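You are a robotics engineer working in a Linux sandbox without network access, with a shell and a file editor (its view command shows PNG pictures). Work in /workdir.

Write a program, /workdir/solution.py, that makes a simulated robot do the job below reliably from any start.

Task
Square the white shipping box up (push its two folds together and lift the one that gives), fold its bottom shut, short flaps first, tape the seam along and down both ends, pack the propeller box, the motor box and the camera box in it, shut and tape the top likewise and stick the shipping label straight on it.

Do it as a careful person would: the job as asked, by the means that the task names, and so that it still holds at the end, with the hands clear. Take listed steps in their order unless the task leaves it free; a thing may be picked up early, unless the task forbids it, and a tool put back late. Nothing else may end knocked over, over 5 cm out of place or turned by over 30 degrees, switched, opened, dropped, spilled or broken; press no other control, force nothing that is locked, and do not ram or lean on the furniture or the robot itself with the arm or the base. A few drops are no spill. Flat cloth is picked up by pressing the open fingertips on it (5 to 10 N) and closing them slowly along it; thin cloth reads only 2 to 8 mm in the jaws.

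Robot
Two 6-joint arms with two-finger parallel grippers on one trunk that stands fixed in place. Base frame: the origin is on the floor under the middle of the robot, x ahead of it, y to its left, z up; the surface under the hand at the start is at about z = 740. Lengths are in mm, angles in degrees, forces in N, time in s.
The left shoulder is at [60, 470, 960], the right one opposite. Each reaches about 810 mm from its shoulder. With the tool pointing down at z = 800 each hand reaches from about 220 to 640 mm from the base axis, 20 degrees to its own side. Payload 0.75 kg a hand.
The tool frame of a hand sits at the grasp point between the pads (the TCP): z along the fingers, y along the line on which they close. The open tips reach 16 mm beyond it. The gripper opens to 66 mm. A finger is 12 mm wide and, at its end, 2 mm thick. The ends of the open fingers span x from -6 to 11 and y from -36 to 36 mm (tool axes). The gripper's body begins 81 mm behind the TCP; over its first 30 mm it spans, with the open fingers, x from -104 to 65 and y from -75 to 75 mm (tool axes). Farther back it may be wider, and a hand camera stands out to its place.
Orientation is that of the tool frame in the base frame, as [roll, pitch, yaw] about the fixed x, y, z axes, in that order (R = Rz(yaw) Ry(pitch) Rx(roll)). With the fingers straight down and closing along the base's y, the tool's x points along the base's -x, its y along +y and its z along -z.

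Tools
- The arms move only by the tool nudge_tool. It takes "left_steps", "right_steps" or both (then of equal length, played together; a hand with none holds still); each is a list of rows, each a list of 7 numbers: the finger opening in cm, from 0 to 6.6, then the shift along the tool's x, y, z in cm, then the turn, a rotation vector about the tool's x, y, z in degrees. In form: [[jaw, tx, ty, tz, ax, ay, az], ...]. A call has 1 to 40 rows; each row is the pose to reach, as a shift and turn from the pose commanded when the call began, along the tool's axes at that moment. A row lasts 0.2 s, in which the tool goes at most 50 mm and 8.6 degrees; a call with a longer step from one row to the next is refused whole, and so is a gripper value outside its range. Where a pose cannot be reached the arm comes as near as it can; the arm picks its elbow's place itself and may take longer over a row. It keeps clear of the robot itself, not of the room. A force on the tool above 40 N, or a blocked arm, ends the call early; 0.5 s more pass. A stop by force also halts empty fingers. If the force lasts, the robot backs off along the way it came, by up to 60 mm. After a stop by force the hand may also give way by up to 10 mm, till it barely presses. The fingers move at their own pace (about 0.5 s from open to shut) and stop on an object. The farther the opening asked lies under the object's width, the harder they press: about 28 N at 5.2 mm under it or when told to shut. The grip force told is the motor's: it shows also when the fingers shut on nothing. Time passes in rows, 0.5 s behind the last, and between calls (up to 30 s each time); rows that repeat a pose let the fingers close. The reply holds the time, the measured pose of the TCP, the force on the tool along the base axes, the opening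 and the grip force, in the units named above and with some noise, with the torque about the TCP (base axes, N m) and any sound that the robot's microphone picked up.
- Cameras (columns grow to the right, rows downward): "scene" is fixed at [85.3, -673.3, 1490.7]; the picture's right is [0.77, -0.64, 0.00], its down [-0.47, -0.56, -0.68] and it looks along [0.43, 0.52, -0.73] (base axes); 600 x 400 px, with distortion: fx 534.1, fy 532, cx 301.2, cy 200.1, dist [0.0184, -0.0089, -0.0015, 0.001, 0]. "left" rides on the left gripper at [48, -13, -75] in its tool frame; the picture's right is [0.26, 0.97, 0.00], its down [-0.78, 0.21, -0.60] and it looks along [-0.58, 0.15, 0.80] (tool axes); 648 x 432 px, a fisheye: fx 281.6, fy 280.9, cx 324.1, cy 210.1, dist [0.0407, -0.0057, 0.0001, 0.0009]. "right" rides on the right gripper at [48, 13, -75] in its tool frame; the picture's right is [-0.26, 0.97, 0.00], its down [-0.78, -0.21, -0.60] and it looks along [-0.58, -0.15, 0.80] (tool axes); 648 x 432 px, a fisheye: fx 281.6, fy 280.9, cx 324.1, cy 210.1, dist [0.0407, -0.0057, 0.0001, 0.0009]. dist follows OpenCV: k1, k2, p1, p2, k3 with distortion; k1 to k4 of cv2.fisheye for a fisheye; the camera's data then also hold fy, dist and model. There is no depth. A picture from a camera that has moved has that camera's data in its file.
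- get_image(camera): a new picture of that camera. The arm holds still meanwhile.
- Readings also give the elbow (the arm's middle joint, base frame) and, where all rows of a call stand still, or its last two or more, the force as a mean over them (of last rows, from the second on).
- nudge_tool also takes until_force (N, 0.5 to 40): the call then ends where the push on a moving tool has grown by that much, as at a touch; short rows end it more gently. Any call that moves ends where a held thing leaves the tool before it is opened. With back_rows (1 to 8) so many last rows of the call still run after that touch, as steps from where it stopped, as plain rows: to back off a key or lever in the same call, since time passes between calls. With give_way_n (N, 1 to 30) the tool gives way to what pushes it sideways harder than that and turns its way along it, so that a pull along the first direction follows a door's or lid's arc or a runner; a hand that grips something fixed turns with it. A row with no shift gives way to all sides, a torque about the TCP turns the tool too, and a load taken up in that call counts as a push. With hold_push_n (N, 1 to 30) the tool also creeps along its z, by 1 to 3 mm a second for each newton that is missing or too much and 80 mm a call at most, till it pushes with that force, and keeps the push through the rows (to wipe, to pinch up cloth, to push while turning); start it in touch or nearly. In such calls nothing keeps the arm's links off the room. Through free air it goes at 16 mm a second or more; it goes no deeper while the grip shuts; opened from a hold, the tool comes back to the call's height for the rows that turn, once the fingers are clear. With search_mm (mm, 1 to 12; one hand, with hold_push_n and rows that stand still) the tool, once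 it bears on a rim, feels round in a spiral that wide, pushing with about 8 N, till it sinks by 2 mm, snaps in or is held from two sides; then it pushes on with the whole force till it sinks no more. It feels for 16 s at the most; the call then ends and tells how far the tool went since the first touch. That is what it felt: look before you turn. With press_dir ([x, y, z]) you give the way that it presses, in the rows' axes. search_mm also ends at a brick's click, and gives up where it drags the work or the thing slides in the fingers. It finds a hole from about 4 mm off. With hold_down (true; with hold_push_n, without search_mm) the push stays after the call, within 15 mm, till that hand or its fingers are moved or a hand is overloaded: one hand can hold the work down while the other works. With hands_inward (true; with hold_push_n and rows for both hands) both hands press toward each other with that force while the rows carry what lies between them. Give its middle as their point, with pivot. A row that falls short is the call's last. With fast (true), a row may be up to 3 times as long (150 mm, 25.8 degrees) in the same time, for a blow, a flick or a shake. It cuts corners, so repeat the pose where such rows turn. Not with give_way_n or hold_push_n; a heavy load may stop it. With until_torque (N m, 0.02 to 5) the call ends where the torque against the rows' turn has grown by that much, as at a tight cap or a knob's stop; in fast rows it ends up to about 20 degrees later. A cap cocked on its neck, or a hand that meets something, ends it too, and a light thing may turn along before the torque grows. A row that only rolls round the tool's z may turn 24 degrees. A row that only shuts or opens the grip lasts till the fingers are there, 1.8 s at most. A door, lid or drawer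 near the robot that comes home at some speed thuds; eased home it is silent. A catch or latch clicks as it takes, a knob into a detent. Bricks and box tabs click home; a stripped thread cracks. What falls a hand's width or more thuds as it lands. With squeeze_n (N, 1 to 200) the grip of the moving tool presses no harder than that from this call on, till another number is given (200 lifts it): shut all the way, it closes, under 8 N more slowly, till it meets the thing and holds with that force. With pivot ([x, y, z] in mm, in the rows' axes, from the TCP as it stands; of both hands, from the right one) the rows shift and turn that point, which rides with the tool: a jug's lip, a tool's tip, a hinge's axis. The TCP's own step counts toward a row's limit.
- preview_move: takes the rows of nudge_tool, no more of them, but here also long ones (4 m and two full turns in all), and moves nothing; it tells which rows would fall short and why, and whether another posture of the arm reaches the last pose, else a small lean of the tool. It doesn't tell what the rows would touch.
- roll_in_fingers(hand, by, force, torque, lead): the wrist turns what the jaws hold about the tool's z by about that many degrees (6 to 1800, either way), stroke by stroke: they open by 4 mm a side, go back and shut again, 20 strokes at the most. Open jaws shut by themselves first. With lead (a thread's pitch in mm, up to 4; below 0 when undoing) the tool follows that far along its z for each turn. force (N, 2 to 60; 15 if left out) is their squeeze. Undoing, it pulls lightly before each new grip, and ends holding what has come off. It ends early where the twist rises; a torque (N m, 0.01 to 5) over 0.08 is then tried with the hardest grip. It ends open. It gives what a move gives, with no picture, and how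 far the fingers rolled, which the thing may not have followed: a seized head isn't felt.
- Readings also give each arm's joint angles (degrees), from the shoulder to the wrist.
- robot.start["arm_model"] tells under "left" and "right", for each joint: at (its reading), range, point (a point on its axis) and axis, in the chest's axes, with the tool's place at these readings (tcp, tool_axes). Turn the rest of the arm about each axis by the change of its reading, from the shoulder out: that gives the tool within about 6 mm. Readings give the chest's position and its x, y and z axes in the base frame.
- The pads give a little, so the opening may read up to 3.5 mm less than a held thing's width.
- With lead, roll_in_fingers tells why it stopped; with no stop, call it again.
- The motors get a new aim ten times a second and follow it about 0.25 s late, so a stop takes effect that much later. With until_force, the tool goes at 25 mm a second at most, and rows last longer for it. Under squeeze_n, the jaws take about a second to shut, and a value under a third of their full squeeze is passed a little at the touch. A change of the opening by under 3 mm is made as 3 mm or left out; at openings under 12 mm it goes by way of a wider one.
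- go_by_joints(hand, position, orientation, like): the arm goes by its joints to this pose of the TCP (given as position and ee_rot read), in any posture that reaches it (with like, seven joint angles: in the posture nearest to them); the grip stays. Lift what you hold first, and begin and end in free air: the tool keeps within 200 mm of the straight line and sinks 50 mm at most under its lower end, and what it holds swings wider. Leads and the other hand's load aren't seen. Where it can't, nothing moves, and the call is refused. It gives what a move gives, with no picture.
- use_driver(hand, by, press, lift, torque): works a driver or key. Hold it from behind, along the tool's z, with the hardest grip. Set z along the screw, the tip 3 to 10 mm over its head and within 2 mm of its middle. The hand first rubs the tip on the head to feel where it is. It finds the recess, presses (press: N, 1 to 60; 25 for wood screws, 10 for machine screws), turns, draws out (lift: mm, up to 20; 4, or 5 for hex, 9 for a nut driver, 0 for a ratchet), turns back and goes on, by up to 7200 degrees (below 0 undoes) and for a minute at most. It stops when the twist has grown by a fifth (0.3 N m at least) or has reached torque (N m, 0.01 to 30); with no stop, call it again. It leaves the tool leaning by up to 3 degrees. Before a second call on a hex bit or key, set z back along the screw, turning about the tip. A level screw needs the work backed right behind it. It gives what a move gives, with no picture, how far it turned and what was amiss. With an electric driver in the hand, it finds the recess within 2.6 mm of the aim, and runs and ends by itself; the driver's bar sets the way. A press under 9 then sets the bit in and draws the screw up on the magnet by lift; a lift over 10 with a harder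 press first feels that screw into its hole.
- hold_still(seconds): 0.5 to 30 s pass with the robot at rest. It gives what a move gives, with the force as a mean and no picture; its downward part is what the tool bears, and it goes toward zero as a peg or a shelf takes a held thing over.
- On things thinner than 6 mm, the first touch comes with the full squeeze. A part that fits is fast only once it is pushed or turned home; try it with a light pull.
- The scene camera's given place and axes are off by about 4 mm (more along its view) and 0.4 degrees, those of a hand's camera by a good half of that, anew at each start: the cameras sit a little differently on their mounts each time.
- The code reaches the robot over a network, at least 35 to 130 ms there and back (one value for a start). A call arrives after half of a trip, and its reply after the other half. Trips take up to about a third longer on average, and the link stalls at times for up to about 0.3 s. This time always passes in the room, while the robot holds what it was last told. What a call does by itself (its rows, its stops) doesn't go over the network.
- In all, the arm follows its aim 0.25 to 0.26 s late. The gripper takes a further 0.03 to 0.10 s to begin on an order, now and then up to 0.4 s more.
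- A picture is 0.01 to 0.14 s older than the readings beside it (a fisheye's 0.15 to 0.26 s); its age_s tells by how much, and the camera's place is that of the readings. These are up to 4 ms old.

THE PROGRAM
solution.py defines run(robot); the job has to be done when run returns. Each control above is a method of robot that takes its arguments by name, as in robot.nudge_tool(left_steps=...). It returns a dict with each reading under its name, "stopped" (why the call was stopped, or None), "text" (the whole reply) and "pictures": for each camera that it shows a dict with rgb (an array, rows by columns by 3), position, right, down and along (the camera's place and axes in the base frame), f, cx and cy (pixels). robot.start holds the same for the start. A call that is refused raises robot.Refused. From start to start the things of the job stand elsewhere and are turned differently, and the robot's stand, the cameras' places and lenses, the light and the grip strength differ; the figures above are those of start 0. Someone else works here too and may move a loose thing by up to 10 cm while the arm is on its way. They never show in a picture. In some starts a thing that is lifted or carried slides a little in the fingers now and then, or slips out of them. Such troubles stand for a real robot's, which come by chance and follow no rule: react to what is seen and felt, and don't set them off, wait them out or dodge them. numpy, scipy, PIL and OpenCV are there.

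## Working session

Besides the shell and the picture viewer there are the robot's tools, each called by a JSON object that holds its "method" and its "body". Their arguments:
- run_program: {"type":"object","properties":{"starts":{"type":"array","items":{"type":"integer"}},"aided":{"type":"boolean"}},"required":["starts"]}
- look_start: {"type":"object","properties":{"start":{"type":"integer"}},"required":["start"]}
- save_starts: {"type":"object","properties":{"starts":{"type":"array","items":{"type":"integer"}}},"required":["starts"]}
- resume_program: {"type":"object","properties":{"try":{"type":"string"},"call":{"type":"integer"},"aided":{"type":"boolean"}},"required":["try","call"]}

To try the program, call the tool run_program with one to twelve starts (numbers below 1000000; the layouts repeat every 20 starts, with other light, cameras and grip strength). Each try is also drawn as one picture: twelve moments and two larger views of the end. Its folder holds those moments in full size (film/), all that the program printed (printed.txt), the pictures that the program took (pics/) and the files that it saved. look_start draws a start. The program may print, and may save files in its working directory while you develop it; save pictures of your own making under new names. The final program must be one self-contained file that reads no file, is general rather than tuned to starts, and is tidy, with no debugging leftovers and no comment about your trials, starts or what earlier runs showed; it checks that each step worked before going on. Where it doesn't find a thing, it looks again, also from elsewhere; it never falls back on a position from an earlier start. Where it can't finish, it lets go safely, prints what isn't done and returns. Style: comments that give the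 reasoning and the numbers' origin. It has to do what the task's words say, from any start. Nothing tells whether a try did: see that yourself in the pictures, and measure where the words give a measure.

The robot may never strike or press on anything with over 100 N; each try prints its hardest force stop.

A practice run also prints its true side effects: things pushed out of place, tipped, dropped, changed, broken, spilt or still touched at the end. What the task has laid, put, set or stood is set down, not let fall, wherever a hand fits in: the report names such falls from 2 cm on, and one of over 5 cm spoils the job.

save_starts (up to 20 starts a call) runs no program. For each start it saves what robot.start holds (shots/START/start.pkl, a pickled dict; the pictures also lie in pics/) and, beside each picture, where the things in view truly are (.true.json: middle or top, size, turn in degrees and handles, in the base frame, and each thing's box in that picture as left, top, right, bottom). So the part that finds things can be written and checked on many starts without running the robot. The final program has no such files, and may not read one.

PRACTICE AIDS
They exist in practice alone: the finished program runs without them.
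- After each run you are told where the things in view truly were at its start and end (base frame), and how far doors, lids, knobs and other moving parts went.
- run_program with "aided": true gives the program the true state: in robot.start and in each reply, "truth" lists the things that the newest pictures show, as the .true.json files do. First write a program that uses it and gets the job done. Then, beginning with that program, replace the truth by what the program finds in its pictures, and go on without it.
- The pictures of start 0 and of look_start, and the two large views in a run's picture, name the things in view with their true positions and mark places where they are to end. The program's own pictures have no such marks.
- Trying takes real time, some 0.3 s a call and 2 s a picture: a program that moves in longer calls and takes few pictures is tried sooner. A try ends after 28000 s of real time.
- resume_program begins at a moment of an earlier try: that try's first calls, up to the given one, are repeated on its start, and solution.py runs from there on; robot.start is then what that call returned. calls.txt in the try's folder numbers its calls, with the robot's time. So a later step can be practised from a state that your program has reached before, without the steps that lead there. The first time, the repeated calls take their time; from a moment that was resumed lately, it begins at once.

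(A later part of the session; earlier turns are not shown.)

```bash
cd /workdir; cat final/5things.py final/6acts.py
```

```text
# ---------------------------------------------------------------------------------------------------------------
# The things of the job. Their sizes were measured in the pictures.


def cuboid(size, centre=(0, 0, 0)):
    return np.array(list(itertools.product((-0.5, 0.5), repeat=3))) * size + centre


class Thing:
    """A rigid thing, on the table (`where` holds x, y and its turn) or in a hand (`slip` is how it has slid there).

    `shapes` are its coloured solids, `own_blocks` the room that it takes, `levels` the heights and colours by which it is
    sought, within `region` and `turns`.
    """

    mass, middle, tip, width = 0.05, np.zeros(3), np.zeros(3), 0.0

    def __init__(self, name):
        self.name, self.holder, self.in_hand, self.met, self.packed = name, None, None, 0.0, False
        # Jaws fix a thing along their own y; it slides across that and turns about it.
        self.where, self.slip = Unknown([60, 60, 30]), Unknown([6, 1.5, 6, 2, 8, 2])

    @property
    def unknowns(self):
        return [self.slip if self.holder else self.where]

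    def frame(self):
        if self.holder:
            return self.holder.pose @ nudged(self.slip.value) @ self.in_hand
        x, y, turn = self.where.value[:3]
        return pose([x, y, self.height], rz(turn))

    def frames(self):
        return [self.frame()] * len(self.shapes)

    def solids(self):
        return [(apply(T, corners), colour) for T, (corners, colour) in zip(self.frames(), self.shapes)]

    def blocks(self):
        return [(self.frame() @ T, half) for T, half in self.own_blocks]

    def own_balls(self):
        return fill(self.own_blocks)

    def at(self, *where):
        """A copy that stands elsewhere, for planning."""
        twin = copy.copy(self)
        twin.holder, twin.where = None, Unknown(self.where.spread, [*where, *self.where.value[len(where):]])
        return twin

    def become(self, twin):
        self.where.expect(twin.where.value)

    def taken_by(self, arm, in_hand):
        self.holder, self.in_hand, arm.held = arm, in_hand, self
        self.slip.expect(0)

    def set_free(self):
        T = self.frame()
        self.where.expect([*T[:2, 3], heading(T[:, 0])])
        self.holder.held = self.holder = None


class Ware(Thing):
    """One of the three small boxes.

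    Its slot: x, y and turn in the shipping box, the roll that keeps the hand off the near flap, and how far from its
    middle it is held. The hand fits in only with its rail along the box, so the wares lie crosswise; and they keep to
    the middle, where the short flaps do not reach when they are creased.
    """

    region, turns = ((160, 700), (-250, 450)), np.arange(-90, 90, 5)

    def __init__(self, name, size, colour, slot):
        super().__init__(name)
        self.slot = slot
        self.size, self.width, self.height = vec(*size), size[1], TABLE + size[2] / 2
        self.shapes, self.own_blocks = [(cuboid(size), colour)], [block([0, 0, 0], size)]
        self.levels = [(TABLE + size[2] - 8, colour)]


class Gun(Thing):
    """The tape gun as it lies: x from the handle to the head, z across the roll. Its tip is the roller's axis."""

    mass, middle, tip, width = 0.45, vec(22, -3, 0), vec(137.5, -52, 0), 21.0
    height, levels = TABLE + 29, [(TABLE + 50, ORANGE), (TABLE + 40, BLUE)]
    region, turns = ((250, 680), (-750, -300)), np.arange(-45, 61, 4)
    shapes = [(np.array([rz(a) @ [54, 0, z] for a in range(0, 360, 15) for z in (-24, 24)]) + [35, 7, 0], ORANGE),
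              (np.vstack([cuboid(size, [-89, -17, 0]) for size in ([127, 21, 26], [123, 11, 36])]), BLUE)]
    own_blocks = [block([35, 7, 0], [108, 56, 56], rz(a)) for a in (0, 60, 120)] + [
        block([-89, -17, 0], [127, 22, 36]), block([113, -35, 0], [85, 28, 56], rz(-35)), block([-25, 0, -26], [50, 50, 6])]


class Label(Thing):
    """The label on its feeder: x points from its free end, which overhangs by 24 mm, to the end that sticks."""

    mass, height, levels = 0.0, TABLE + 75, [(TABLE + 75, WHITE)]
    region, turns = ((330, 750), (-80, 360)), np.arange(-60, 61, 4)
    shapes, own_blocks = [(cuboid([114, 76, 0.2]), WHITE)], [block([0, 0, 0], [114, 76, 4])]


class Feeder(Thing):
    """It is placed by the label on it."""

    height, shapes, own_blocks = TABLE + 37.5, [], [block([26, 0, 0], [118, 120, 75])]


class Leaflet(Thing):
    """It stands like a roof, with the ridge along y."""

    height, levels = TABLE, [(TABLE + 5, WHITE), (TABLE + 60, WHITE)]
    region, turns = ((560, 920), (-420, 60)), np.arange(-30, 31, 3)
    shapes = [(np.array([[x, y, z] for y in (-210, 210) for x, z in ((-96.5, 0), (96.5, 0), (0, 265))]), WHITE)]
    own_blocks = [block([side * 43.5, 0, 131], [10, 420, 282], ry(-side * 20)) for side in (1, -1)]


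LONG, SHORT, CARD, FLAP = 220.0, 150.0, 3.5, 75.0    # inside
LONG_HINGE, SHORT_HINGE = 50.5, 46.5                 # from the walls' middle: the short flaps fold under the long ones
HINGES = (SHORT_HINGE, SHORT_HINGE, LONG_HINGE, LONG_HINGE)


class Box(Thing):
    """The shipping box. Its y runs along the long walls, its z along the tube, toward the flaps that are worked on.

    `where` also holds the corner angle (0 flat, 90 square), `flaps` the angles (0 upright, 90 shut) of those flaps at
    +y, -y, +x and -x. It lies on the long wall at -x, stands on its open top flaps, or stands on its shut bottom.
    """

    region, turns = ((200, 600), (-330, 60)), np.arange(-45, 46, 3)
    shapes = [(part, WHITE) for length, hinge in zip((SHORT, SHORT, LONG, LONG), HINGES) for part in (
        cuboid([CARD, length, 2 * hinge], [CARD / 2, 0, 0]), *[cuboid([CARD, length - 6, FLAP], [0, 0, FLAP / 2])] * 2)]

    def __init__(self):
        super().__init__("shipping box")
        self.where, self.flaps = Unknown([60, 60, 30, 10], [0, 0, 0, 2]), Unknown([3] * 4)
        self.stance = "lying"

    @property
    def unknowns(self):
        return [self.where] if self.stance == "lying" else [self.where, self.flaps]

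    @property
    def height(self):
        return TABLE + {"lying": CARD, "on flaps": LONG_HINGE + FLAP, "on bottom": LONG_HINGE + CARD / 2}[self.stance]

    @property
    def levels(self):
        return [(self.height + dz, WHITE) for dz in ((3 + SHORT / 2 * sin(self.corner - 2),) if self.stance == "lying" else (-40, 40))]

    @property
    def corner(self):
        return self.where.value[3]

    def ground(self):
        """On the table, under the middle of the tube or, while it lies, of the wall that it lies on."""
        x, y, turn = self.where.value[:3]
        return pose([x, y, TABLE], rz(turn))

    def frame(self):
        T = shifted(self.ground(), (self.height - TABLE) * Z)
        return T @ pose(R=ry(-90)) @ pose(rz(self.corner) @ (-SHORT / 2 * Y)) if self.stance == "lying" else T

    def rim(self):
        """Level with the hinges of the long flaps; shut, these lie with half their thickness above it."""
        return self.frame() @ pose(LONG_HINGE * Z)

    def frames(self):
        middle, across = self.frame(), rz(self.corner) @ -Y
        walls = [pose(LONG / 2 * Y, rz(self.corner)), pose(-LONG / 2 * Y, rz(self.corner + 180)),
                 pose(SHORT / 2 * across), pose(-SHORT / 2 * across, rz(180))]
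        below = rx(180) @ ry(-90 * (self.stance == "on bottom"))
        return [middle @ wall @ part for wall, hinge, angle in zip(walls, HINGES, self.flaps.value) for part in (
            np.eye(4), pose([CARD / 2, 0, hinge], ry(-angle)), pose([CARD / 2, 0, -hinge], below))]

    def blocks(self):
        return [(T @ pose(corners.mean(axis=0)), np.ptp(corners, axis=0) / 2) for T, (corners, _) in zip(self.frames(), self.shapes)]

    def balls(self):
        return np.vstack([moved(T, balls) for T, balls in zip(self.frames(), PANEL_BALLS)])

    def inner_points(self):
        """Points on the walls, well inside their edges."""
        spots = np.array([(CARD / 2, y, z) for y in np.linspace(-1, 1, 9) for z in np.linspace(-42, 42, 5)])
        return np.vstack([apply(T, spots * [1, length / 2 - 6, 1]) for T, length in zip(self.frames()[::3], (SHORT, SHORT, LONG, LONG))])

    def footing(self):
        """The corners on which it rests."""
        if self.stance == "lying":
            return apply(self.ground(), cuboid([2 * LONG_HINGE, LONG + SHORT, 0], [0, -SHORT / 2, 0]))
        return np.vstack([apply(T, [[0, -LONG / 2, 0], [0, LONG / 2, 0]]) for T in self.frames()[6::3]])

    def at(self, *where, corner=None, stance=None, flaps=None):
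        twin = super().at(*where)
        twin.where.expect([*twin.where.value[:3], twin.corner if corner is None else corner])
        twin.stance = stance or self.stance
        twin.flaps = Unknown(self.flaps.spread, self.flaps.value if flaps is None else flaps)
        return twin

    def become(self, twin):
        super().become(twin)
        self.stance = twin.stance
        self.flaps.expect(twin.flaps.value)


PANEL_BALLS = [fill([block(corners.mean(axis=0), np.ptp(corners, axis=0))]) for corners, _ in Box.shapes]


# ---------------------------------------------------------------------------------------------------------------
# Actions. Each gives orders to `bot`, the real one or a rehearsal of it. Its last arguments are the ways in which
# it can be done. Without a target, one that moves the box is rehearsed no farther than its setting out.
# Side +1 is the left hand's, side -1 the right hand's.

# A hand that has nothing to do waits here, high and far out, with its camera toward the work.
REST = {"left": pose([250, 400, 1080], axes_zx(lean(-50, 25), -rz(-50) @ X)),
        "right": pose([270, -470, 1080], axes_zx(lean(50, 25), -rz(50) @ X))}


def both(function, *arguments):
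    return {"left": function(1, *arguments), "right": function(-1, *arguments)}


def pick(bot, thing, hand, grasp):
    """Takes a thing from the table. `grasp` is the tool's pose in the thing's frame."""
    def above(height):
        return {hand: shifted(thing.frame() @ grasp, height * Z)}

    bot.jaws(**{hand: min(OPEN, thing.width + 18)})
    bot.travel(**{other(hand): REST[other(hand)]})
    bot.arrive(thing, **above(75))
    for height in (45, 0):
        bot.move(**above(height), step=10)
        bot.settle(hand)
    lifted = above(80)
    bot.grip(**{hand: 0})
    bot.hold(hand, thing, grasp)
    bot.move(**lifted, step=12)


def put(bot, thing, hand, grasp, place):
    """Lays the thing down with its frame at `place`. For the last 8 mm the arm no longer bears its weight."""
    def above(height):
        return {hand: shifted(place @ grasp, height * Z)}

    grasp = bot.hold(hand, thing, grasp)
    bot.travel(**above(70))
    grasp = bot.hold(hand, thing, grasp)
    bot.move(**above(40), step=12)
    bot.settle(hand)
    bot.move(**above(8), step=10)
    bot.release(hand)
    bot.move(**above(0), step=3)
    bot.grip(**{hand: min(OPEN, thing.width + 18)})
    bot.move(**above(70), step=12)


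def slide(bot, box, target, along, left_way, right_way):
    """Slides the flat box over the table between the fingertips, `along` its folds from their middle.

    The left hand, which has far to reach, leans with shut fingers; the right one's stand upright and keep the fold down.
    """
    def at_fold(side, ground, out, height):
        if side > 0:
            slant, azimuth = left_way
            return ground @ tip_at([along, LONG / 2 + 3 + out, height + 1.5], lean(azimuth, slant), -rz(azimuth + 90) @ X)
        slant, facing = right_way
        point = [along, -LONG / 2 - SHORT * cos(box.corner) - out, SHORT * sin(max(box.corner - 4, 0)) + height]
        return ground @ tip_at(point, lean(90, slant), -facing * Y, 3.5 - 5.5 * facing)

    start, end = box.ground(), (target or box).ground()
    bot.jaws(left=0, right=OPEN)
    bot.arrive(box, **both(at_fold, start, 10, 50))
    bot.move(**both(at_fold, start, 10, 8), step=10)
    bot.settle(*HANDS, tolerance=1.5)
    bot.move(**both(lambda side: [at_fold(side, start, out, -0.5) for out in (10, 0)]), step=3)
    way = [blend(start, end, s) for s in (0, 0, *np.linspace(0, 1, 7))]
    bot.move(**both(lambda side: [at_fold(side, ground, 0, -0.5) for ground in way]), step=8, turn=2,
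             push=both(lambda side: -6 * side * way[5][:3, 1] - Z))
    for ground in way[4::2]:
        bot.sweep(moved(ground @ inv(start), box.balls()))
    bot.move(**both(lambda side: [at_fold(side, end, 8, height) for height in (2, 20)]), step=5)
    bot.move(**both(at_fold, end, 10, 60))


def open_up(bot, box):
    """Pushes the folds together and lifts the right one, which gives, along its arc till the box is square.

    Each fingertip stands on the table and leans so that its leading edge meets the fold at the crease, 3 and 5 mm up.
    As the left wall rises, the left hand leans out of its way.
    """
    ground = box.ground()

    def left(corner, out=0, height=-1):
        slant = np.interp(corner, [20, 80], [17, 52])
        return ground @ tip_at([0, LONG / 2 + 11 * cos(slant) + 3 * sin(corner) + out, height], lean(-90, slant), Y, 9)

    def right(corner, out=0, height=4):
        radius = np.interp(corner, [0, 30, 60], [SHORT, SHORT - 2, SHORT - 10])
        y = -LONG / 2 - radius * cos(corner) - CARD * sin(corner) - out
        return ground @ tip_at([0, y, height + radius * sin(corner)], lean(90, 28), -Y, -2)

    def swing(first, last, **how):
        corners = np.linspace(first, last, int((last - first) / 4) + 2)
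        bot.move(left=[left(corner) for corner in corners], right=[right(corner) for corner in corners], **how)

    squeeze = both(lambda side: -16 * side * ground[:3, 1])
    bot.jaws(left=OPEN, right=OPEN)
    bot.arrive(box, left=left(0, 13, 45), right=right(0, 13, 50))
    bot.move(left=left(0, 12, 5), right=right(0, 12, 10), step=10)
    bot.settle(*HANDS, tolerance=1.5)
    bot.move(left=[left(0, 12), left(0)], right=[right(0, 12), right(0)], step=3)
    bot.move(left=[left(0)] * 3, right=[right(0)] * 3, push=squeeze)
    swing(0, 10, push=squeeze)
    swing(10, 92, wait=10)
    for corner in (10, 50, 92):
        bot.sweep(box.at(corner=corner).balls())
    bot.move(right=[right(corner) for corner in range(88, 20, -4)] + [right(24, 25), right(24, 25, 60)])
    bot.move(left=left(92, 10, 60), step=12)


def stand_up(bot, box, target, facing):
    """Scoops up the upper bottom flap, pinches it, and turns the box bottom up in the air; dragged, it would fall flat."""
    rise, half = CARD + SHORT * sin(box.corner), LONG_HINGE + FLAP
    far_edge = box.ground() @ pose([half, -SHORT / 2 * cos(box.corner), 0])

    def at_flap(edge, tipped, slant, opening):
        """The lower pad, 28 mm from its end, is at the flap's edge while the box is tipped about `edge`."""
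        R = axes_zx(lean(0, slant), -facing * Y)
        return edge @ pose(ry(tipped) @ [-2 * half, 0, rise + 2 * (opening == 0)] - R @ [3.5, facing * opening / 2, -12], R)

    scoop = at_flap(far_edge, 0, 45, OPEN)
    bot.jaws(right=OPEN)
    bot.travel(left=REST["left"])
    bot.arrive(box, right=shifted(scoop, far_edge[:3, :3] @ [-40, 0, 24]))
    bot.settle("right", tolerance=2)
    bot.move(right=[shifted(scoop, far_edge[:3, :3] @ [-8, 0, -8])] + [at_flap(far_edge, a, 45 + a / 3, OPEN) for a in range(0, 26, 3)], step=6)
    bot.jaws(right=0)
    bot.move(right=at_flap(far_edge, 32, 58, 0), wait=3)
    end = target.ground() @ pose([-CARD - SHORT / 2 * sin(box.corner), 0, 0]) if target else far_edge
    way = [(shifted(blend(far_edge, end, s), 25 * Z), 32 + 58 * s) for s in np.linspace(0, bool(target), 8)]
    bot.move(right=[at_flap(edge, a, 90 - a, 0) for edge, a in way], step=10)
    for edge, a in way[::2]:
        bot.sweep(moved(edge @ pose(R=ry(a)) @ inv(far_edge), box.balls()))
    if target:
        down = shifted(at_flap(end, 90, 0, 0), -Z)
        bot.move(right=down, step=5)
        bot.grip(right=40)
        bot.move(right=shifted(down, 60 * Z))


def carry(bot, box, target, bend, slants):
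    """Carries the box by its upright short flaps. By turning them it bends the corners to `bend` on the way, if given."""
    def at_flap(side, rim, corner, lift):
        R = rz(corner - 90)
        return rim @ pose(side * (LONG / 2 * Y + R @ (CARD / 2 * Y)) + (45 + lift) * Z, R @ axes_zx(lean(0, slants[side < 0]), -X))

    start, end = box.rim(), (target or box).rim()
    way = [(blend(start, end, s), box.corner) for s in np.linspace(0, 1, 7)]
    if bend:
        way += [(end, corner) for corner in (*np.linspace(box.corner, bend, 14), *[bend] * 4, *np.linspace(bend, target.corner, 8))]
    bot.jaws(left=40, right=40)
    bot.arrive(box, **both(at_flap, *way[0], 62))
    bot.settle(*HANDS, tolerance=2)
    bot.move(**both(at_flap, *way[0], 0), step=12)
    bot.grip(left=0, right=0)
    bot.move(**both(at_flap, *way[0], 12), step=6)
    bot.move(**both(lambda side: [at_flap(side, rim, corner, 12) for rim, corner in way]), step=20)
    for rim, corner in way[3::3]:
        bot.sweep(box.at(*rim[:2, 3], heading(rim[:, 0]), corner).balls())
    bot.move(**both(at_flap, *way[-1], -1), step=4)
    bot.grip(left=36, right=36)
    bot.move(**both(at_flap, *way[-1], 62), step=15)


def crease(bot, box, opening, slants):
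    """Folds the short flaps in and pinches each against its wall. Bent that far, they spring back to about level."""
    rim = box.rim()

    def astride(side, inward, height):
        """The inner fingertip's place, from the flap's hinge, while the jaws are open."""
        point = [20, side * (LONG / 2 - inward + OPEN / 2), SHORT_HINGE - LONG_HINGE + height]
        return rim @ tip_at(point, lean(0, slants[side < 0]), -X)

    def arc(side):
        return [astride(side, 52 * sin(a) - np.interp(a, [0, 60, 90], [20, 8, 6]), 52 * cos(a) + CARD * sin(a)) for a in np.arange(0, 91, 7.5)]

    inward = (OPEN + opening) / 2 - CARD
    bot.jaws(left=OPEN, right=OPEN)
    bot.arrive(box, **both(astride, -32, 100))
    bot.settle(*HANDS, tolerance=2)
    bot.move(**both(astride, -32, 55))
    bot.move(**both(arc))
    bot.move(**both(astride, inward, -38), step=8)
    bot.grip(left=opening, right=opening)
    bot.move(**both(astride, inward, -38), wait=4)
    bot.grip(left=OPEN, right=OPEN)
    bot.move(**both(astride, inward, 100), step=15)


def fold(bot, box, swings):
    """Folds both long flaps down at once, so that the pushes cancel. They spring back half way."""
    rim = box.rim()

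    def on_flap(side, a, out=0):
        off = np.interp(a, [-35, 0, 60, 90], [11, 8, 6, CARD]) + out
        point = [side * (SHORT / 2 - 60 * sin(a) + off * cos(a)), 0, 60 * cos(a) + off * sin(a)]
        azimuth = 90 + 90 * side + swings[side < 0]
        return rim @ tip_at(point, lean(azimuth, np.interp(a, [-35, 0, 90], [52, 42, 52])), -rz(azimuth) @ X, 0)

    def against(side, a):
        return rim[:3, :3] @ vec(-side * cos(a), 0, -sin(a)) * np.interp(a, [-30, 0, 30, 90], [0, 4, 7, 9])

    first = min(0, *box.flaps.value[2:])
    bot.jaws(left=0, right=0)
    bot.arrive(box, **both(on_flap, first, 24))
    bot.settle(*HANDS, tolerance=2)
    bot.move(**both(on_flap, first, 3))
    for last in (20, 55, 92):
        bot.move(**both(lambda side: [on_flap(side, a) for a in np.linspace(first, last, 7)]), push=both(against, last), wait=3)
        first = last
    bot.move(**both(lambda side: [on_flap(side, a) for a in range(90, 19, -10)] + [on_flap(side, 20, 20)]))


# The jaws hold the handle next to the roll, near the gun's centre of weight, and lean toward its head.
GUN_GRASP = pose([-44, -17, 4], axes_zx(lean(0, 35), X))


def tape(bot, box, gun, steepest, swing):
    """Rolls the tape up one end, along the seam and down the other end, while the left hand keeps the flaps shut.

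    Tape sticks where the roller presses with some 6 N. The gun is always drawn, never pushed, or it would jam.
    """
    rim = box.rim()

    def roller(y, z, pitch):
        """At pitch 0 the handle points up; with more it leans the way that the gun goes."""
        return rim @ pose([0, y, z], np.column_stack([-Z, -Y, -X]) @ rz(pitch)) @ pose(-gun.tip) @ grasp

    def roll(rows):
        for y, z, pitch, push_y, push_z, step in rows:
            bot.move(right=roller(y, z, pitch), push={"right": rim[:3, :3] @ [0, push_y, push_z]}, step=step, turn=3, wait=int(y == -122))

    def on_seam(height):
        return rim @ tip_at([0, 85, height], lean(-90, 38), Y, -2)

    def beside_seam(height):
        return rim @ tip_at([62, -10, height], lean(180 + swing, 48), rz(swing) @ X, -2)

    grasp = bot.hold("right", gun, GUN_GRASP)
    bot.jaws(left=62)
    bot.arrive(box, left=on_seam(85))
    bot.move(left=on_seam(62))
    bot.settle("left")
    bot.move(left=on_seam(25), step=8, push={"left": -14 * Z})
    bot.jaws(left=40)
    bot.move(left=on_seam(CARD), step=5, push={"left": -20 * Z})
    bot.travel(right=roller(-150, -55, -10))
    grasp = bot.hold("right", gun, GUN_GRASP)
    bot.move(right=roller(-150, -55, -10))
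    bot.settle("right")
    # The roller's axis (y, z), the gun's pitch, the push (y, z) and the length of a row. The end walls are at 113.5.
    roll([(-133, -55, -10, 0, 0, 5), (-122, -55, -10, 7, 0, 4), (-122, 0, -5, 7, 3, 5), (-122.4, 8, 2, 6.7, -0.4, 4),
          (-118, 12.5, 10, 5.6, -3.7, 4), (-112, 14, 17, 3, -6, 4), (-65, 14, 22, 3, -6, 5)])
    # The tape now holds the flaps, and the left hand clears the seam. It goes on holding the box down.
    bot.move(left=on_seam(30), step=8)
    bot.jaws(left=30)
    bot.move(left=beside_seam(40))
    bot.move(left=beside_seam(CARD), step=8, push={"left": -20 * Z})
    # The tape sticks a little behind the roller, which therefore leaves the edge slowly and still pressing.
    roll([(y, z, steepest, *rest) for y, z, *rest in (
        (96, 13.7, 2, -7, 6), (104, 13.7, 2, -7, 3), (112, 12.7, 2, -7, 2), (120, 9.7, 1, -7, 2), (126, 3.7, 0, -6, 2),
        (127, -2.3, -2, -4, 2), (124, -7.3, -7, -2, 2), (124, -53, -7, -3, 4), (134, -53, 0, 0, 5), (134, -20, 0, 0, 3))])
    # Drawn away from the box, the tape tightens over the blade and is cut.
    roll([(134, 30, 45, 0, 0, 5), (134, 70, 30, 0, 0, 6), (134, 110, 20, 0, 0, 8)])
    bot.move(left=beside_seam(60), step=12)


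def clasp(frame, half, roll, tilt, swing, slant, out=0):
    """Both hands on opposite walls. The left one's open fingers roll the box, the right one's shut fingers are its pivot."""
    left = tip_at([half + out + 5.5 * abs(sin(tilt)), 0, 0], [-cos(tilt), 0, -sin(tilt)], [-sin(tilt), 0, cos(tilt)])
    return {"left": frame @ pose(R=rx(roll)) @ left, "right": frame @ tip_at([-half - out - 3, 0, 0], lean(swing, slant), -Z)}


def squeezed(bot, clasps, force, **how):
    """Moves through the clasps while the hands press toward each other."""
    across = unit(apply(clasps[-1]["left"], [3.5, 0, 16]) - apply(clasps[-1]["right"], [3.5, 0, 16]))
    bot.move(**{h: [poses[h] for poses in clasps] for h in HANDS}, push=both(lambda side: -side * force * across), **how)


def take_between(bot, box, *hold):
    bot.jaws(left=OPEN, right=0)
    bot.arrive(box, **clasp(*hold, 25))
    bot.settle(*HANDS)
    bot.move(**clasp(*hold), step=5)
    squeezed(bot, [clasp(*hold)] * 3, 15)


def set_down(bot, frame, *hold):
    lowered = clasp(shifted(frame, -3 * Z), *hold)
    squeezed(bot, [lowered], 15, step=4)
    squeezed(bot, [lowered] * 3, 0)
    bot.move(**clasp(frame, *hold, 25), step=6)


# Here the box turns clear of the table and of the robot's plate, and both arms reach it with level hands.
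TURNING_PLACE = pose([315, 15, 995], rz(48))


def flip(bot, box, target, tilt, swing):
    """Turns the box over between the hands, which hold the long walls 86 mm from the shut bottom."""
    half, start = SHORT / 2 + CARD, box.rim() @ pose(-82 * Z)

    def way(frame, roll, tilt, shares):
        """From the table straight up, then over to the turning place."""
        frames = [shifted(blend(frame, TURNING_PLACE, s * s), (s - s * s) * (TURNING_PLACE - frame)[2, 3] * Z) for s in shares]
        for T in frames[::2]:
            bot.sweep(moved(T @ pose(R=rx(roll)) @ inv(start), box.balls()))
        return [clasp(T, half, roll, tilt * (1 - s * s), swing + (-30 - swing) * s, 45 + 15 * s) for T, s in zip(frames, shares)]

    take_between(bot, box, start, half, 0, tilt, swing, 45)
    squeezed(bot, way(start, 0, tilt, np.linspace(0.1, 1, 7)), 15, step=10, turn=4)
    if target:
        end = target.ground() @ pose(86 * Z)
        squeezed(bot, [clasp(TURNING_PLACE, half, -roll, 0, -30, 60) for roll in range(6, 181, 6)], 15)
        squeezed(bot, way(end, -180, -35, np.linspace(1, 0.12, 7)), 15, step=15, turn=4)
        set_down(bot, end, half, -180, -35, swing, 45)


def shove(bot, box, target, turn, tilt, swing):
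    """Carries the box between the hands, by its long walls or (turn 90) by its ends, once its flaps give no hold."""
    start, end = (b.rim() @ pose(-28 * Z, rz(turn)) for b in (box, target or box))
    hold = (LONG / 2 if turn else SHORT / 2) + CARD, 0, tilt, swing, 45
    take_between(bot, box, start, *hold)
    way = [shifted(blend(start, end, s), 9 * Z) for s in np.linspace(0, 1, 7)]
    squeezed(bot, [clasp(way[0], *hold)], 15, step=5)
    squeezed(bot, [clasp(T, *hold) for T in way], 15, step=15)
    for T in way[2::2]:
        bot.sweep(moved(T @ inv(start), box.balls()))
    set_down(bot, end, *hold)


def flare(bot, box, slants):
    """Bends the long top flaps outward, where they stay at some 30 degrees: between upright ones no hand fits in."""
    rim = box.rim()

    def astride(side, x, height):
        return rim @ tip_at([side * (x + OPEN / 2), 0, height + 2], lean(-90 * side, slants[side < 0]), side * Y)

    def swing(first, last, force):
        angles = np.linspace(first, last, 6)
        bot.move(**both(lambda side: [astride(side, SHORT / 2 + 55 * sin(a), 55 * cos(a)) for a in angles]),
                 push=both(lambda side: rim[:3, :3] @ vec(side * cos(last), 0, -sin(last)) * force), wait=2)

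    bot.jaws(left=OPEN, right=OPEN)
    bot.arrive(box, **both(astride, 60, 98))
    bot.settle(*HANDS, tolerance=2)
    bot.move(**both(astride, 60, 55), step=12)
    bot.move(**both(astride, 72, 55), step=6)
    swing(0, 34, 8)
    swing(34, 68, 8)
    bot.sweep(box.at(flaps=[0, 0, -70, -70]).balls())
    swing(68, 15, 0)
    bot.move(**both(astride, 85, 98))


def ware_grasp(ware, turn, slant=22, off=None):
    """From above, across the ware's width; as given, it is the grasp for packing."""
    point = [ware.slot[4] if off is None else off, 0, ware.size[2] / 2 - 3]
    return pose(R=rz(turn)) @ pose(point, axes_zx(lean(0, slant), -X))


def stow(bot, box, ware):
    """Sets the ware in the left hand down in its slot."""
    x, y, turn, roll, _ = ware.slot

    def above(height):
        # High up the left arm does not reach the far end, so the ware goes there as it sinks.
        place = [x, np.interp(height, [120, 180], [y, 24]), 2 * CARD + ware.size[2] / 2 + height]
        return box.ground() @ pose(place, rx(-roll) @ rz(turn - 90 * round(heading(grasp[:, 2]) / 90))) @ grasp

    grasp = bot.hold("left", ware, ware_grasp(ware, 0))
    bot.arrive(box, left=above(180))
    grasp = bot.hold("left", ware, grasp)
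    bot.move(left=[above(180), above(120), above(100)], step=12)
    bot.settle("left")
    bot.move(left=above(3 + ware.width / 2 * sin(roll)), step=8)
    bot.release("left")
    bot.grip(left=ware.width + 10)
    bot.move(left=[above(120), above(180)], step=15)


def label_grasp(skew, bend):
    """The fingertips are 14 mm in from the free end. They point `skew` off the label's length and `bend` down against it."""
    R = ry(bend) @ rz(skew) @ axes_zx(X, -Y)
    return pose(vec(-43, -0.3 * skew, 0) - R @ [3.5, 0, 16], R)


def peel(bot, label, skew):
    """Pinches the label's free end and peels it off upward. It then hangs 15 degrees below the fingers' line."""
    def at_label(back, *shift):
        return label.frame() @ shifted(label_grasp(skew, 18), shift) @ pose(-back * Z)

    bot.jaws(left=24)
    bot.travel(right=REST["right"])
    bot.arrive(label, left=at_label(35, 0, 0, 0))
    for back in (25, 0):
        bot.move(left=at_label(back, 0, 0, 0), step=5)
        bot.settle("left")
    bot.grip(left=0)
    bot.move(left=[at_label(0, x, 0, z) for x, z in ((0, 12), (3, 30), (10, 55), (20, 85), (20, 130))], step=4)
    bot.hold("left", label, label_grasp(skew, -15))


LABEL_X = 32.0    # on the lid's half at +x; its edge stays 8 mm from the lid's


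def stick(bot, box, label, skew, swing):
    """Sets the label's far end on the lid and lowers the rest about it; the right hand holds it down and rubs it on."""
    lid = box.rim() @ pose([LABEL_X, 0, 5.5], rz(-90))

    def lowered(angle, dip, back=0, up=0):
        """The label's line slopes by `angle` down to its far end, the fingers' line by `dip`."""
        root = pose(vec(57 - 100 * cos(angle) - back, 0, 100 * sin(angle) + up), ry(dip + 15))
        return lid @ root @ pose([43, 0, 0]) @ grasp

    def pressing(x, height):
        return lid @ tip_at([x, 0, height], lean(180 + swing, 25), rz(swing) @ X)

    def press(x):
        bot.move(right=pressing(x, 15), step=10)
        bot.move(right=pressing(x, -1), step=4, push={"right": -8 * Z})

    grasp = bot.hold("left", label, label_grasp(skew, -15))
    bot.jaws(right=50)
    bot.arrive(box, left=lowered(36, 20, up=40), right=pressing(95, 50))
    for angle in (36, 30, 22, 14, 7, 2):
        bot.move(left=lowered(angle, np.interp(angle, [2, 36], [31, 20])), step=4)
        bot.settle("left")
    bot.release("left")
    press(20)
    bot.jaws(left=12)
    bot.move(left=[lowered(2, 31, 3, 3.5)] * 4 + [lowered(2, 31, 52, 4.5)], step=3)
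    bot.move(left=lowered(2, 31, 77, 57))
    for last, x in zip((20, 48, -10, -30), (48, -10, -30, -50)):
        bot.move(right=pressing(last, 15), step=6)
        press(x)
    bot.move(right=[pressing(-50, 15), pressing(0, 70)], step=10)
```

```bash
cd /workdir; cat final/7look.py final/8plan.py final/9job.py; cat tools/feas.py
```

```text
# ---------------------------------------------------------------------------------------------------------------
# Looking

# Joint angles from which the hand cameras see the whole mat. They are spread over the postures that the job needs,
# so that each joint's zero error shows, and they keep 100 mm above the table.
SURVEY = {
    "left": [(-16, 21, 112, -89, 81, -38), (-21, 12, 104, -67, 60, -105), (-54, 38, 56, -2, 91, -95), (-67, 38, 65, 17, 87, 7),
             (-39, 43, 50, -41, 91, 40), (-84, 55, 46, 63, 96, 125), (-90, 25, 86, 65, 40, 146), (-91, 8, 116, 69, 64, 90),
             (-54, -6, 131, -18, 19, 87)],
    "right": [(-24, -22, 135, 34, 90, -54), (-23, -17, 144, 62, 49, 104), (-5, 16, 114, 60, 84, 70), (60, 48, 41, 5, 80, 136),
              (61, 10, 109, -10, 34, 12), (68, -26, 152, -66, 36, -10), (45, 34, 74, -9, 111, -49), (70, 50, 52, -45, 113, -135),
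              (97, 22, 104, -67, 78, -118)]}
OVERVIEW = {"left": [pose([300, 300, 1040], ry(200)), pose([370, 130, 1050], ry(180))],
            "right": [pose([360, -500, 1040], ry(195)), pose([370, -200, 1060], ry(180))]}
# Until they are found: where things may lie on the table, and where the leaflet may stand at the nearest.
UNSEEN_THINGS = [block([500, 0, 780], [700, 1600, 100]), block([547, -150, 871], [10, 1260, 282], ry(20)), block([800, -150, 870], [410, 1260, 280])]
# A thing counts as seen if the pictures have edges along this share of its outline; chance gives less than half of it.
SEEN = 0.4


class Looker(Mover):
    """Adds the cameras, and with them the knowledge of where the things are."""

    def __init__(self, robot):
        super().__init__(robot)
        self.mounts = {h: inv(arm.told) @ told_pose(robot.start["pictures"][h]) for h, arm in self.arms.items()}
        # How far each camera sits off its given place.
        self.seats = {"scene": Unknown([4, 4, 6, 0.4, 0.4, 0.4]), **{h: Unknown([2, 2, 3.5, 0.25, 0.25, 0.25]) for h in HANDS}}
        self.wares = [Ware("propeller box", (140, 44, 30), YELLOW, (0, -40, 180, 10, 38)),
                      Ware("motor box", (52, 52, 40), RED, (41, 24, 0, 3, 0)),
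                      Ware("camera box", (70, 48, 34), BLUE, (-32, 24, 180, 3, 8))]
        self.box, self.gun, self.label = Box(), Gun("tape gun"), Label("label")
        self.feeder, self.leaflet = Feeder("label feeder"), Leaflet("leaflet")
        self.mat = None

    def shoot(self, camera):
        picture = self.robot.get_image(camera=camera)["pictures"][camera]
        T, seat, arm = told_pose(picture), self.seats[camera], self.arms.get(camera)
        if arm:
            q = arm.q = ik(camera, T @ inv(self.mounts[camera]))
        balls = np.vstack([true_balls(a, a.q, a.opening) for a in self.arms.values()])
        if arm:
            return Shot(picture, lambda: arm.pose_at(q) @ self.mounts[camera] @ nudged(seat.value), [arm.errors, seat], balls)
        return Shot(picture, lambda: T @ nudged(seat.value), [seat], balls)

    def others(self, thing):
        return [t for t in self.things if t is not thing]

    def tour(self):
        """Pictures of the whole mat, from all those survey postures that are free."""
        shots = []
        self.travel(**REST)
        for h in HANDS:
            for T in OVERVIEW[h] + [fk(h, q) for q in SURVEY[h]]:
                if not self.things or self.rehearse(self.space(), 20, lambda bot: bot.travel(**{h: T})).room > 20:
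                    self.travel(**{h: T})
                    shots.append(self.shoot(h))
            self.travel(**{h: REST[h]})
        return shots + [self.shoot("scene")]

    def survey(self):
        """Finds all things, and from them the errors of the arms and the cameras."""
        self.fixed, shots = UNSEEN_THINGS, []
        errors = [arm.errors for arm in self.arms.values()] + list(self.seats.values())
        things = [*self.wares, self.box, self.gun, self.label]
        for _ in range(2):
            shots += self.tour()
            rough_fit(shots, self.wares, errors)
            for thing in [*things, self.leaflet]:
                seek(shots, thing)
            fit(shots, things, [self.leaflet], errors)
            missing = [thing.name for thing in things if thing.met < SEEN]
            if not missing:
                break
        else:
            raise GiveUp("cannot find the " + ", ".join(missing))
        fit(shots, [self.leaflet], things, reaches=(25, 18, 12, 8, 5, 3))
        self.feeder.where.expect(self.label.where.value)
        self.things = [*things, self.feeder, self.leaflet]
        cells = np.stack(np.meshgrid(np.arange(100, 900, 10), np.arange(-800, 520, 10), TABLE), axis=3)[:, :, 0]
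        kinds = np.array([shot.kind_at(shot.pixels(cells.reshape(-1, 3)).reshape(*cells.shape[:2], 2)) for shot in shots])
        green = (kinds == MAT).sum(axis=0) > 1 + 0.5 * (kinds != UNSEEN).sum(axis=0)
        green = cv2.morphologyEx(green.astype(np.uint8), cv2.MORPH_OPEN, np.ones((4, 4), np.uint8))
        self.mat = cv2.convexHull(cells[green > 0][:, :2].astype(np.float32))
        # Other work, all of it low, lies a hand's width beyond both ends of the mat.
        self.fixed = [block([500, y, TABLE], [1000, 1000, 80]) for y in (self.mat[:, 0, 1].min() - 570, self.mat[:, 0, 1].max() + 570)]

    def inside_mat(self, points):
        """How far inside the mat's edge the outermost point is. The mat ends where the table does."""
        return min(cv2.pointPolygonTest(self.mat, (float(p[0]), float(p[1])), True) for p in points)

    def viewpoint(self, hand, target):
        """A free pose from which the hand's camera sees the target, from the hand's own side and above the fingers."""
        space = self.space()
        for distance, elevation, swing, up in itertools.product((370, 430, 310), (48, 60, 75), (0, -20, 20, -45, 45), (1, -1)):
            sight = lean({"left": -60, "right": 105}[hand] + swing, 90 - elevation)
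            T = pose(target - distance * sight, axes_zx(sight, np.cross(up * Z, sight)) @ rx(-14)) @ inv(self.mounts[hand])
            if self.rehearse(space, 25, lambda bot: bot.travel(**{hand: T})).room > 25:
                return T
        return REST[hand]

    def views(self, thing):
        self.jaws(**{h: OPEN for h, arm in self.arms.items() if not arm.held})
        self.travel(**{h: self.viewpoint(h, thing.frame()[:3, 3]) for h in HANDS})
        return [self.shoot(camera) for camera in self.seats]

    def look(self, thing, *guesses):
        """Looks at a thing from both sides and takes the state that fits best. Gives the pictures.

        The guesses are copies of the thing. If none fits, they are sought all over the mat, at last from many more places.
        """
        guesses = guesses or [thing.at()]
        thing.become(guesses[0])
        shots = self.views(thing)
        for effort in range(3):
            shots += self.tour() if effort == 2 else []
            for guess in guesses:
                if effort:
                    seek(shots, guess)
                fit(shots, [guess], self.others(thing))
            best = max(guesses, key=lambda guess: guess.met)
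            if best.met > SEEN:
                thing.become(best)
                return shots
        raise GiveUp(f"cannot find the {thing.name}")

    def arrive(self, thing, **poses):
        """Travels up to a thing and checks that it is still there. A small thing's place is measured anew from close by."""
        self.travel(**poses)
        shots = [self.shoot(camera) for camera in (*poses, "scene")]
        if thing is self.box:
            if share(shots, thing.inner_points(), MAT) > 0.04:
                raise Hindered("the shipping box has been moved")
        else:
            guess = thing.at()
            fit(shots[:1], [guess], self.others(thing))
            if guess.met < SEEN or gap(guess.frame(), thing.frame())[0] > 15:
                raise Hindered(f"the {thing.name} has been moved")
            thing.become(guess)

    def hold(self, hand, thing, grasp):
        """Checks that the hand holds the thing, and gives the grasp as the hand's camera shows it."""
        arm = self.arms[hand]
        if arm.opening < thing.width - 8:
            raise Hindered(f"the {thing.name} is not in the fingers")
        if not thing.holder:
            thing.taken_by(arm, inv(grasp))
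        fit([self.shoot(hand)], [thing])
        thing.taken_by(arm, nudged(thing.slip.value * (thing.met > SEEN)) @ thing.in_hand)
        return inv(thing.in_hand)


# ---------------------------------------------------------------------------------------------------------------
# Planning. The arms reach little, so each stage of the work has its own place, found by rehearsing it there.
# An order is (space, action, arguments...); the space holds what the action must not touch.

AMPLE, FAIR, SCANT = 16.0, 8.0, -4.0    # room that ends a search; that needs no better place; below which nothing is tried

# The ways in which an action can be done, the plainest first.
WAYS = {
    slide: list(itertools.product((0, -45, -85, 45), ((36, -90), (44, -65), (24, -90)), itertools.product((0, -12), (1, -1)))),
    stand_up: [(1,), (-1,)],
    carry: [(slants,) for slants in itertools.product((0, 20, -20), repeat=2)],
    crease: [(slants,) for slants in itertools.product((12, 22, 2), repeat=2)],
    fold: [(swings,) for swings in itertools.product((35, 50, 20), repeat=2)],
    tape: list(itertools.product((55, 45), (0, 25, -25))),
    flip: list(itertools.product((50, 40), (-30, -45, -15))),
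    shove: list(itertools.product((0, 90), (50, 40), (-30, -45, 0))),
    flare: [(slants,) for slants in itertools.product((12, 24, 0), repeat=2)],
    stick: [(0,), (-30,), (30,)],
}


class Planner(Looker):
    def best(self, need, space, action, *arguments):
        """The rehearsal of an order's roomiest way, or None if no way has more room than `need`."""
        best = None
        for way in WAYS.get(action, [()]):
            rehearsal = self.rehearse(space, need, action, *arguments, *way)
            if rehearsal.room > need:
                best, need = rehearsal, rehearsal.room + 2
                best.way = way
                if need > AMPLE:
                    break
        return best

    def room(self, need, orders):
        """The least room that the orders have, or `need` if they have no more than that."""
        least = AMPLE
        for order in orders:
            best = self.best(need, *order)
            if not best:
                return need
            least = min(least, best.room)
        return least

    def do(self, action, thing, *arguments, touching=()):
        best = self.best(SCANT, self.space([thing, *touching]), action, thing, *arguments)
        if not best:
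            raise Hindered(f"no room to {action.__name__.replace('_', ' ')} the {thing.name}")
        action(self, thing, *arguments, *best.way)

    def cleared(self):
        """The space that the box would have if the wares were out of its way."""
        return self.space([self.box, *self.wares])

    def room_for(self, work, box, need=-99):
        """The room of the orders that `work` gives for this box. A corner may stand out over the table's edge a little."""
        support = self.inside_mat(box.footing()) + 40
        return min(support, self.room(need, work(box))) if support > need else need

    def site(self, work, model, around, transport, *details):
        """A copy of `model` at the place where `work` has most room and to which `transport` can bring the box.

        A coarse grid is searched from `around` outward, then the best place is improved by random steps.
        """
        space, box = self.cleared(), self.box
        start = self.best(SCANT, space, transport, box, None, *details)
        if not start:
            return None
        # Getting there need be no roomier than setting out.
        allowance = 2 + max(0, AMPLE - start.room)
        best, most, scale = model.at(*around), -60, vec(3, 3, 1)

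        def places():
            grid = vec(*itertools.product(range(-6, 7), range(-5, 6), range(-3, 4))) * 9 * scale
            yield from around + grid[np.linalg.norm(grid / scale, axis=1).argsort()]
            for reach in np.geomspace(8, 1.5, 250):
                yield best.where.value[:3] + reach * scale * self.chance.normal(size=3)

        for place in places():
            there = model.at(*place)
            room = self.room_for(work, there, most + 0.5)
            way = room > most + 0.5 and self.best(most + 0.5 - allowance, space, transport, box, there, *details)
            if way:
                best, most, passable = there, min(room, way.room + allowance), way.room > SCANT
                if most >= AMPLE:
                    break
        return best if most > SCANT and passable else None

    def grasps(self, space, need, ware, hand="left", slants=(22,), off=None):
        """The grasps with which the hand has more room than `need` to pick up the ware, the roomiest first."""
        turns = range(0, 360, 90 if ware.size[0] == ware.width else 180)
        grasps = [ware_grasp(ware, turn, slant, off) for slant in slants for turn in turns]
        rooms = [min(self.rehearse(space, need, pick, ware, hand, grasp).room, AMPLE) for grasp in grasps]
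        return [grasps[k] for k in np.argsort(np.negative(rooms), kind="stable") if rooms[k] > need]

    def clear(self, orders, box):
        """Parks the wares that lie in the way of the orders, or that could not be picked up once the box is like `box`."""
        swept = np.vstack([balls for order in orders for balls in self.best(-np.inf, *order).swept])
        for _ in range(2 * len(self.wares)):
            if not any(self.park(ware, swept, box) for ware in self.wares if not ware.packed):
                return

    def park(self, ware, swept, box):
        """Moves the ware, if need be, to a place on the far left from which it can be packed. Tells whether it did."""
        now, then = self.space([ware]), self.space([ware, self.box], [box])
        low = swept[swept[:, 2] - swept[:, 3] < TABLE + 60]

        def merit(x, y, *_):
            clearance = (np.hypot(low[:, 0] - x, low[:, 1] - y) - low[:, 3]).min(initial=999) - ware.size[0] / 2
            return min(clearance, AMPLE) + 0.2 * y

        packable = self.grasps(then, 0, ware)
        if packable and Space(ware.blocks()).gap(swept) > FAIR:
            return False
        least = merit(*ware.where.value) + 10 if packable else -np.inf
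        picks = [(hand, grasp) for hand in HANDS for grasp in self.grasps(now, SCANT, ware, hand, (0, 22, 40), 0)[:2]]
        spots = [spot for spot in itertools.product(range(230, 520, 20), range(-60, 440, 20)) if self.inside_mat([spot]) > 20]
        for spot, turn in itertools.product(sorted(spots, key=lambda spot: -merit(*spot)), range(0, 360, 45)):
            if not picks or merit(*spot) < least:
                break
            there = ware.at(*spot, turn)
            if self.inside_mat(there.solids()[0][0]) < 0 or now.gap(moved(there.frame(), ware.own_balls)) < 26:
                continue
            for hand, grasp in picks:
                if self.rehearse(now, AMPLE, put, ware, hand, grasp, there.frame()).room > AMPLE and self.grasps(then, FAIR, there):
                    self.handling = ware
                    pick(self, ware, hand, grasp)
                    put(self, ware, hand, grasp, there.frame())
                    self.handling = self.box
                    return True
        return False


# ---------------------------------------------------------------------------------------------------------------
# The job

CREASED, HALF_SHUT, SHUT, FLARED = 86.0, 45.0, 90.0, -32.0    # where flaps rest after each treatment
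SKEW = -30.0
SQUARING_PLACE, WORK_PLACE = vec(360, -60, 10), vec(360, -45, 48)


class Job(Planner):
    def __init__(self, robot):
        super().__init__(robot)
        self.handling, self.gun_place = self.box, None
        self.taped, self.labelled, self.creasings = set(), False, 0

    def make_room(self, work, around, transport, *details):
        """Sees to it that `work`, a function of the box that gives orders, has room: moves the box, parks the wares."""
        box = self.box
        for _ in range(3):
            room = self.room_for(work, box)
            there = room < FAIR and self.site(work, box, around, transport, *details)
            if not there or self.room_for(work, there) < room + 3:
                break
            self.clear([(self.cleared(), transport, box, there, *details), *work(there)], there)
            self.do(transport, box, there, *details)
            self.look(box, there, box.at())
        self.clear(work(box), box)

    def open_box(self):
        box, space = self.box, self.cleared()
        self.make_room(lambda b: [(space, open_up, b), (space, stand_up, b.at(corner=35), None)], box.where.value[:3], slide)
        self.do(open_up, box)
        self.look(box, *(box.at(corner=corner) for corner in (35, 25, 45, 14, 2)))

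    def stand_box(self):
        box, space = self.box, self.cleared()
        self.make_room(lambda b: [(space, stand_up, b, None)], box.where.value[:3], slide)

        def work(b):
            return [(space, carry, b, b.at(corner=90), 137)]

        there = self.site(work, box.at(corner=box.corner + 10, stance="on flaps"), SQUARING_PLACE, stand_up)
        if not there:
            raise Hindered("no room to stand the box up")
        self.clear([(space, stand_up, box, there), *work(there)], there)
        self.do(stand_up, box, there)
        self.look(box, there, there.at(corner=box.corner), box.at(), box.at(corner=2))

    def square_box(self):
        # Bent corners spring back by 47 degrees.
        box, space, bend = self.box, self.cleared(), 90 + 47 * np.sign(90 - self.box.corner)
        self.make_room(lambda b: [(space, carry, b, b.at(corner=90), bend)], SQUARING_PLACE, carry, None)
        self.do(carry, box, box.at(corner=90), bend)
        self.look(box, box.at(corner=90), box.at(corner=80), box.at())

    def shutting(self, box, first=0):
        """The orders that shut the box's upper end, from the `first` on, and the one that gets it away afterwards."""
        space, shut = self.cleared(), box.at(flaps=SHUT)
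        return [(space, crease, box, 26), (space, fold, box), (space, tape, box, self.gun),
                (space, flip, shut, None) if box.stance == "on flaps" else (space, shove, shut, None)][first:]

    def crease_short_flaps(self):
        box = self.box
        self.make_room(self.shutting, WORK_PLACE, carry, None)
        self.do(crease, box, 26)
        self.look(box, *(box.at(flaps=[*short, *box.flaps.value[2:]]) for short in itertools.product((CREASED, 20), repeat=2)))

    def fold_long_flaps(self):
        box = self.box
        self.make_room(lambda b: self.shutting(b, 1), box.where.value[:3], shove)
        self.do(fold, box)
        self.look(box, *(box.at(flaps=[CREASED, CREASED, *long]) for long in itertools.product((HALF_SHUT, 8), repeat=2)))

    def tape_seam(self):
        box, gun = self.box, self.gun
        self.make_room(lambda b: self.shutting(b, 2), box.where.value[:3], shove)
        self.handling = gun
        self.do(pick, gun, "right", GUN_GRASP)
        self.handling = box
        self.do(tape, box, gun)
        box.flaps.expect(SHUT)
        self.do(put, gun, "right", GUN_GRASP, self.gun_place)
        self.look(box, box.at(), box.at(flaps=[CREASED, CREASED, HALF_SHUT, HALF_SHUT]))
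        self.taped.add(box.stance)

    def turn_over(self):
        box, space = self.box, self.cleared()
        self.make_room(lambda b: self.shutting(b, 3), box.where.value[:3], shove)
        there = self.site(lambda b: [(space, carry, b, None, None)], box.at(stance="on bottom", flaps=0), WORK_PLACE, flip)
        if not there:
            raise Hindered("no room to turn the box over")
        self.clear([(space, flip, box, there)], there)
        self.do(flip, box, there)
        self.look(box, there, box.at())

    def packing(self, box):
        space = self.cleared()
        return [(space, flare, box)] * bool(box.flaps.value[2:].max() > -20) + [(space, stow, box, ware) for ware in self.wares if not ware.packed]

    def flare_long_flaps(self):
        box = self.box
        self.make_room(self.packing, WORK_PLACE, carry, None)
        self.do(flare, box)
        self.look(box, *(box.at(flaps=[0, 0, *long]) for long in itertools.product((FLARED, -10), repeat=2)))

    def pack(self, ware):
        box = self.box
        self.make_room(self.packing, WORK_PLACE, carry, None)
        grasps = self.grasps(self.space([ware]), SCANT, ware)
        if not grasps:
            raise Hindered(f"no room to pick up the {ware.name}")
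        self.handling = ware
        pick(self, ware, "left", grasps[0])
        self.do(stow, box, ware)
        ware.packed, self.handling = True, box
        self.things.remove(ware)
        self.look(box)

    def stick_label(self):
        box, label, space = self.box, self.label, self.cleared()
        self.make_room(lambda b: [(self.space([box, label, self.feeder, *self.wares], [b]), peel, label, SKEW), (space, stick, b, label, SKEW)], box.where.value[:3], shove)
        self.handling = label
        self.do(peel, label, SKEW, touching=[self.feeder])
        self.do(stick, box, label, SKEW)
        self.labelled = True
        self.things.remove(label)

    def steps(self):
        """Each step with the test of whether it is done."""
        box, turned = self.box, self.box.stance == "on bottom"
        short, long = box.flaps.value[:2], box.flaps.value[2:]

        def shutting(end, stance, past):
            return [(f"fold the {end}'s short flaps", past or stance in self.taped or short.min() > 70, self.crease_short_flaps),
                    (f"fold the {end}'s long flaps", past or stance in self.taped or long.min() > 28, self.fold_long_flaps),
                    (f"tape the {end}", past or stance in self.taped, self.tape_seam)]

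        return [("open the flat box", box.stance != "lying" or box.corner > 18, self.open_box),
                ("stand the box bottom up", box.stance != "lying", self.stand_box),
                ("square the box", turned or short.min() > 70 or abs(box.corner - 90) < 4, self.square_box),
                *shutting("bottom", "on flaps", turned),
                ("turn the box over", turned, self.turn_over),
                ("bend the long top flaps out", turned and (long.max() < -20 or self.wares[-1].packed), self.flare_long_flaps),
                *((f"pack the {ware.name}", ware.packed, functools.partial(self.pack, ware)) for ware in self.wares),
                *((name, turned and done, act) for name, done, act in shutting("top", "on bottom", False)),
                ("stick the label on", self.labelled, self.stick_label)]

    def recover(self):
        pass

    def work(self):
        """Always takes the first step that is not done, so that one that has come undone is done again."""
        tries = {}
        self.take_over(*HANDS)
        self.survey()
        self.gun_place = self.gun.frame()
        while True:
            name, act = next(((name, act) for name, done, act in self.steps() if not done), (None, None))
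            if not name:
                return
            tries[name] = tries.get(name, 0) + 1
            if tries[name] > 5:
                raise GiveUp(f"could not {name}")
            try:
                self.handling = self.box
                act()
            except Hindered as why:
                print(f"While trying to {name}: {why}.")
                self.recover()


def run(robot):
    job = Job(robot)
    try:
        job.work()
    except GiveUp as why:
        print(f"Giving up: {why}.")
import sys,pickle,time,glob,os
for f in sorted(glob.glob('/workdir/final/[1-9]*.py')): exec(compile(open(f).read(),f,'exec'))
np.set_printoptions(suppress=True,linewidth=200,precision=0)
L=pickle.load(open('/workdir/v/layouts.pkl','rb'))
class R0: start=pickle.load(open('/workdir/shots/10/start.pkl','rb'))
exec(open('/workdir/tools/why.py').read())
VERB=os.environ.get('V')
class Sim(Job):
    """ideal robot, no vision"""
    def __init__(p,k):
        super().__init__(R0);p.k=k;l=L[k];p.log=[]
        p.things=p.wares+[p.box,p.gun,p.label,p.feeder,p.leaflet]
        for t in p.things: t.where.expect(l['label' if t is p.feeder else t.name])
        for h in HANDS: p.arms[h].errors.expect(l['err'][h]);p.arms[h].goal=p.arms[h].pose
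        p.mat=l['mat'];p.fixed=[block([500, y, TABLE], [1000, 1000, 80]) for y in (p.mat[:, 0, 1].min() - 570, p.mat[:, 0, 1].max() + 570)]
    def take_over(p,*h): pass
    def survey(p): p.travel(**REST)
    def follow(p,rows,push=None,wait=1):
        for h,R in rows.items(): a=p.arms[h];a.q=R[-1];a.goal=a.pose;a.opening=max(a.jaw,a.held.width if a.held else 0)
    def settle(p,*a,**k): pass
    def grip(p,**o):
        p.jaws(**o)
        for h in o: p.arms[h].opening=o[h]
    def shoot(p,c): pass
    def look(p,thing,*g):
        if g: thing.become(g[0])
        p.views(thing)
    def arrive(p,thing,**poses): p.travel(**poses)
    def hold(p,hand,thing,grasp):
        if not thing.holder: thing.taken_by(p.arms[hand],inv(grasp));p.arms[hand].opening=thing.width
        return inv(thing.in_hand)
    def park(p,ware,swept,box):
        a=ware.where.value.copy();t=time.time();r=super().park(ware,swept,box)
        if r or time.time()-t>0.3:
            p.log.append(('park:' if r else 'NOPARK:')+ware.name[0])
            if VERB: print('   park',ware.name,r,a,ware.where.value,'%.0fs'%(time.time()-t))
        return r
    def do(p,action,thing,*args,touching=()):
        b=p.best(-200,p.space([thing,*touching]),action,thing,*args)
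        p.log.append('%s:%.0f'%(action.__name__[:5],min(b.room,99)) if b.room<FAIR or action in (slide,shove,carry) else '.')
        if VERB and (b.room<AMPLE or VERB=='2'): print('  ',why(p,[thing,*touching],action,thing,*args,*b.way),b.way,thing.where.value,*[a.where.value for a in args if isinstance(a,Box)])
        super().do(action,thing,*args,touching=touching)
    def recover(p): raise GiveUp('hindered')
if __name__=='__main__':
    for k in [int(a) for a in sys.argv[1:]] or L:
        p=Sim(k);t=time.time()
        try: p.work()
        except GiveUp: pass
        print(k,'%.0fs'%(time.time()-t),' '.join(p.log),flush=True)
```

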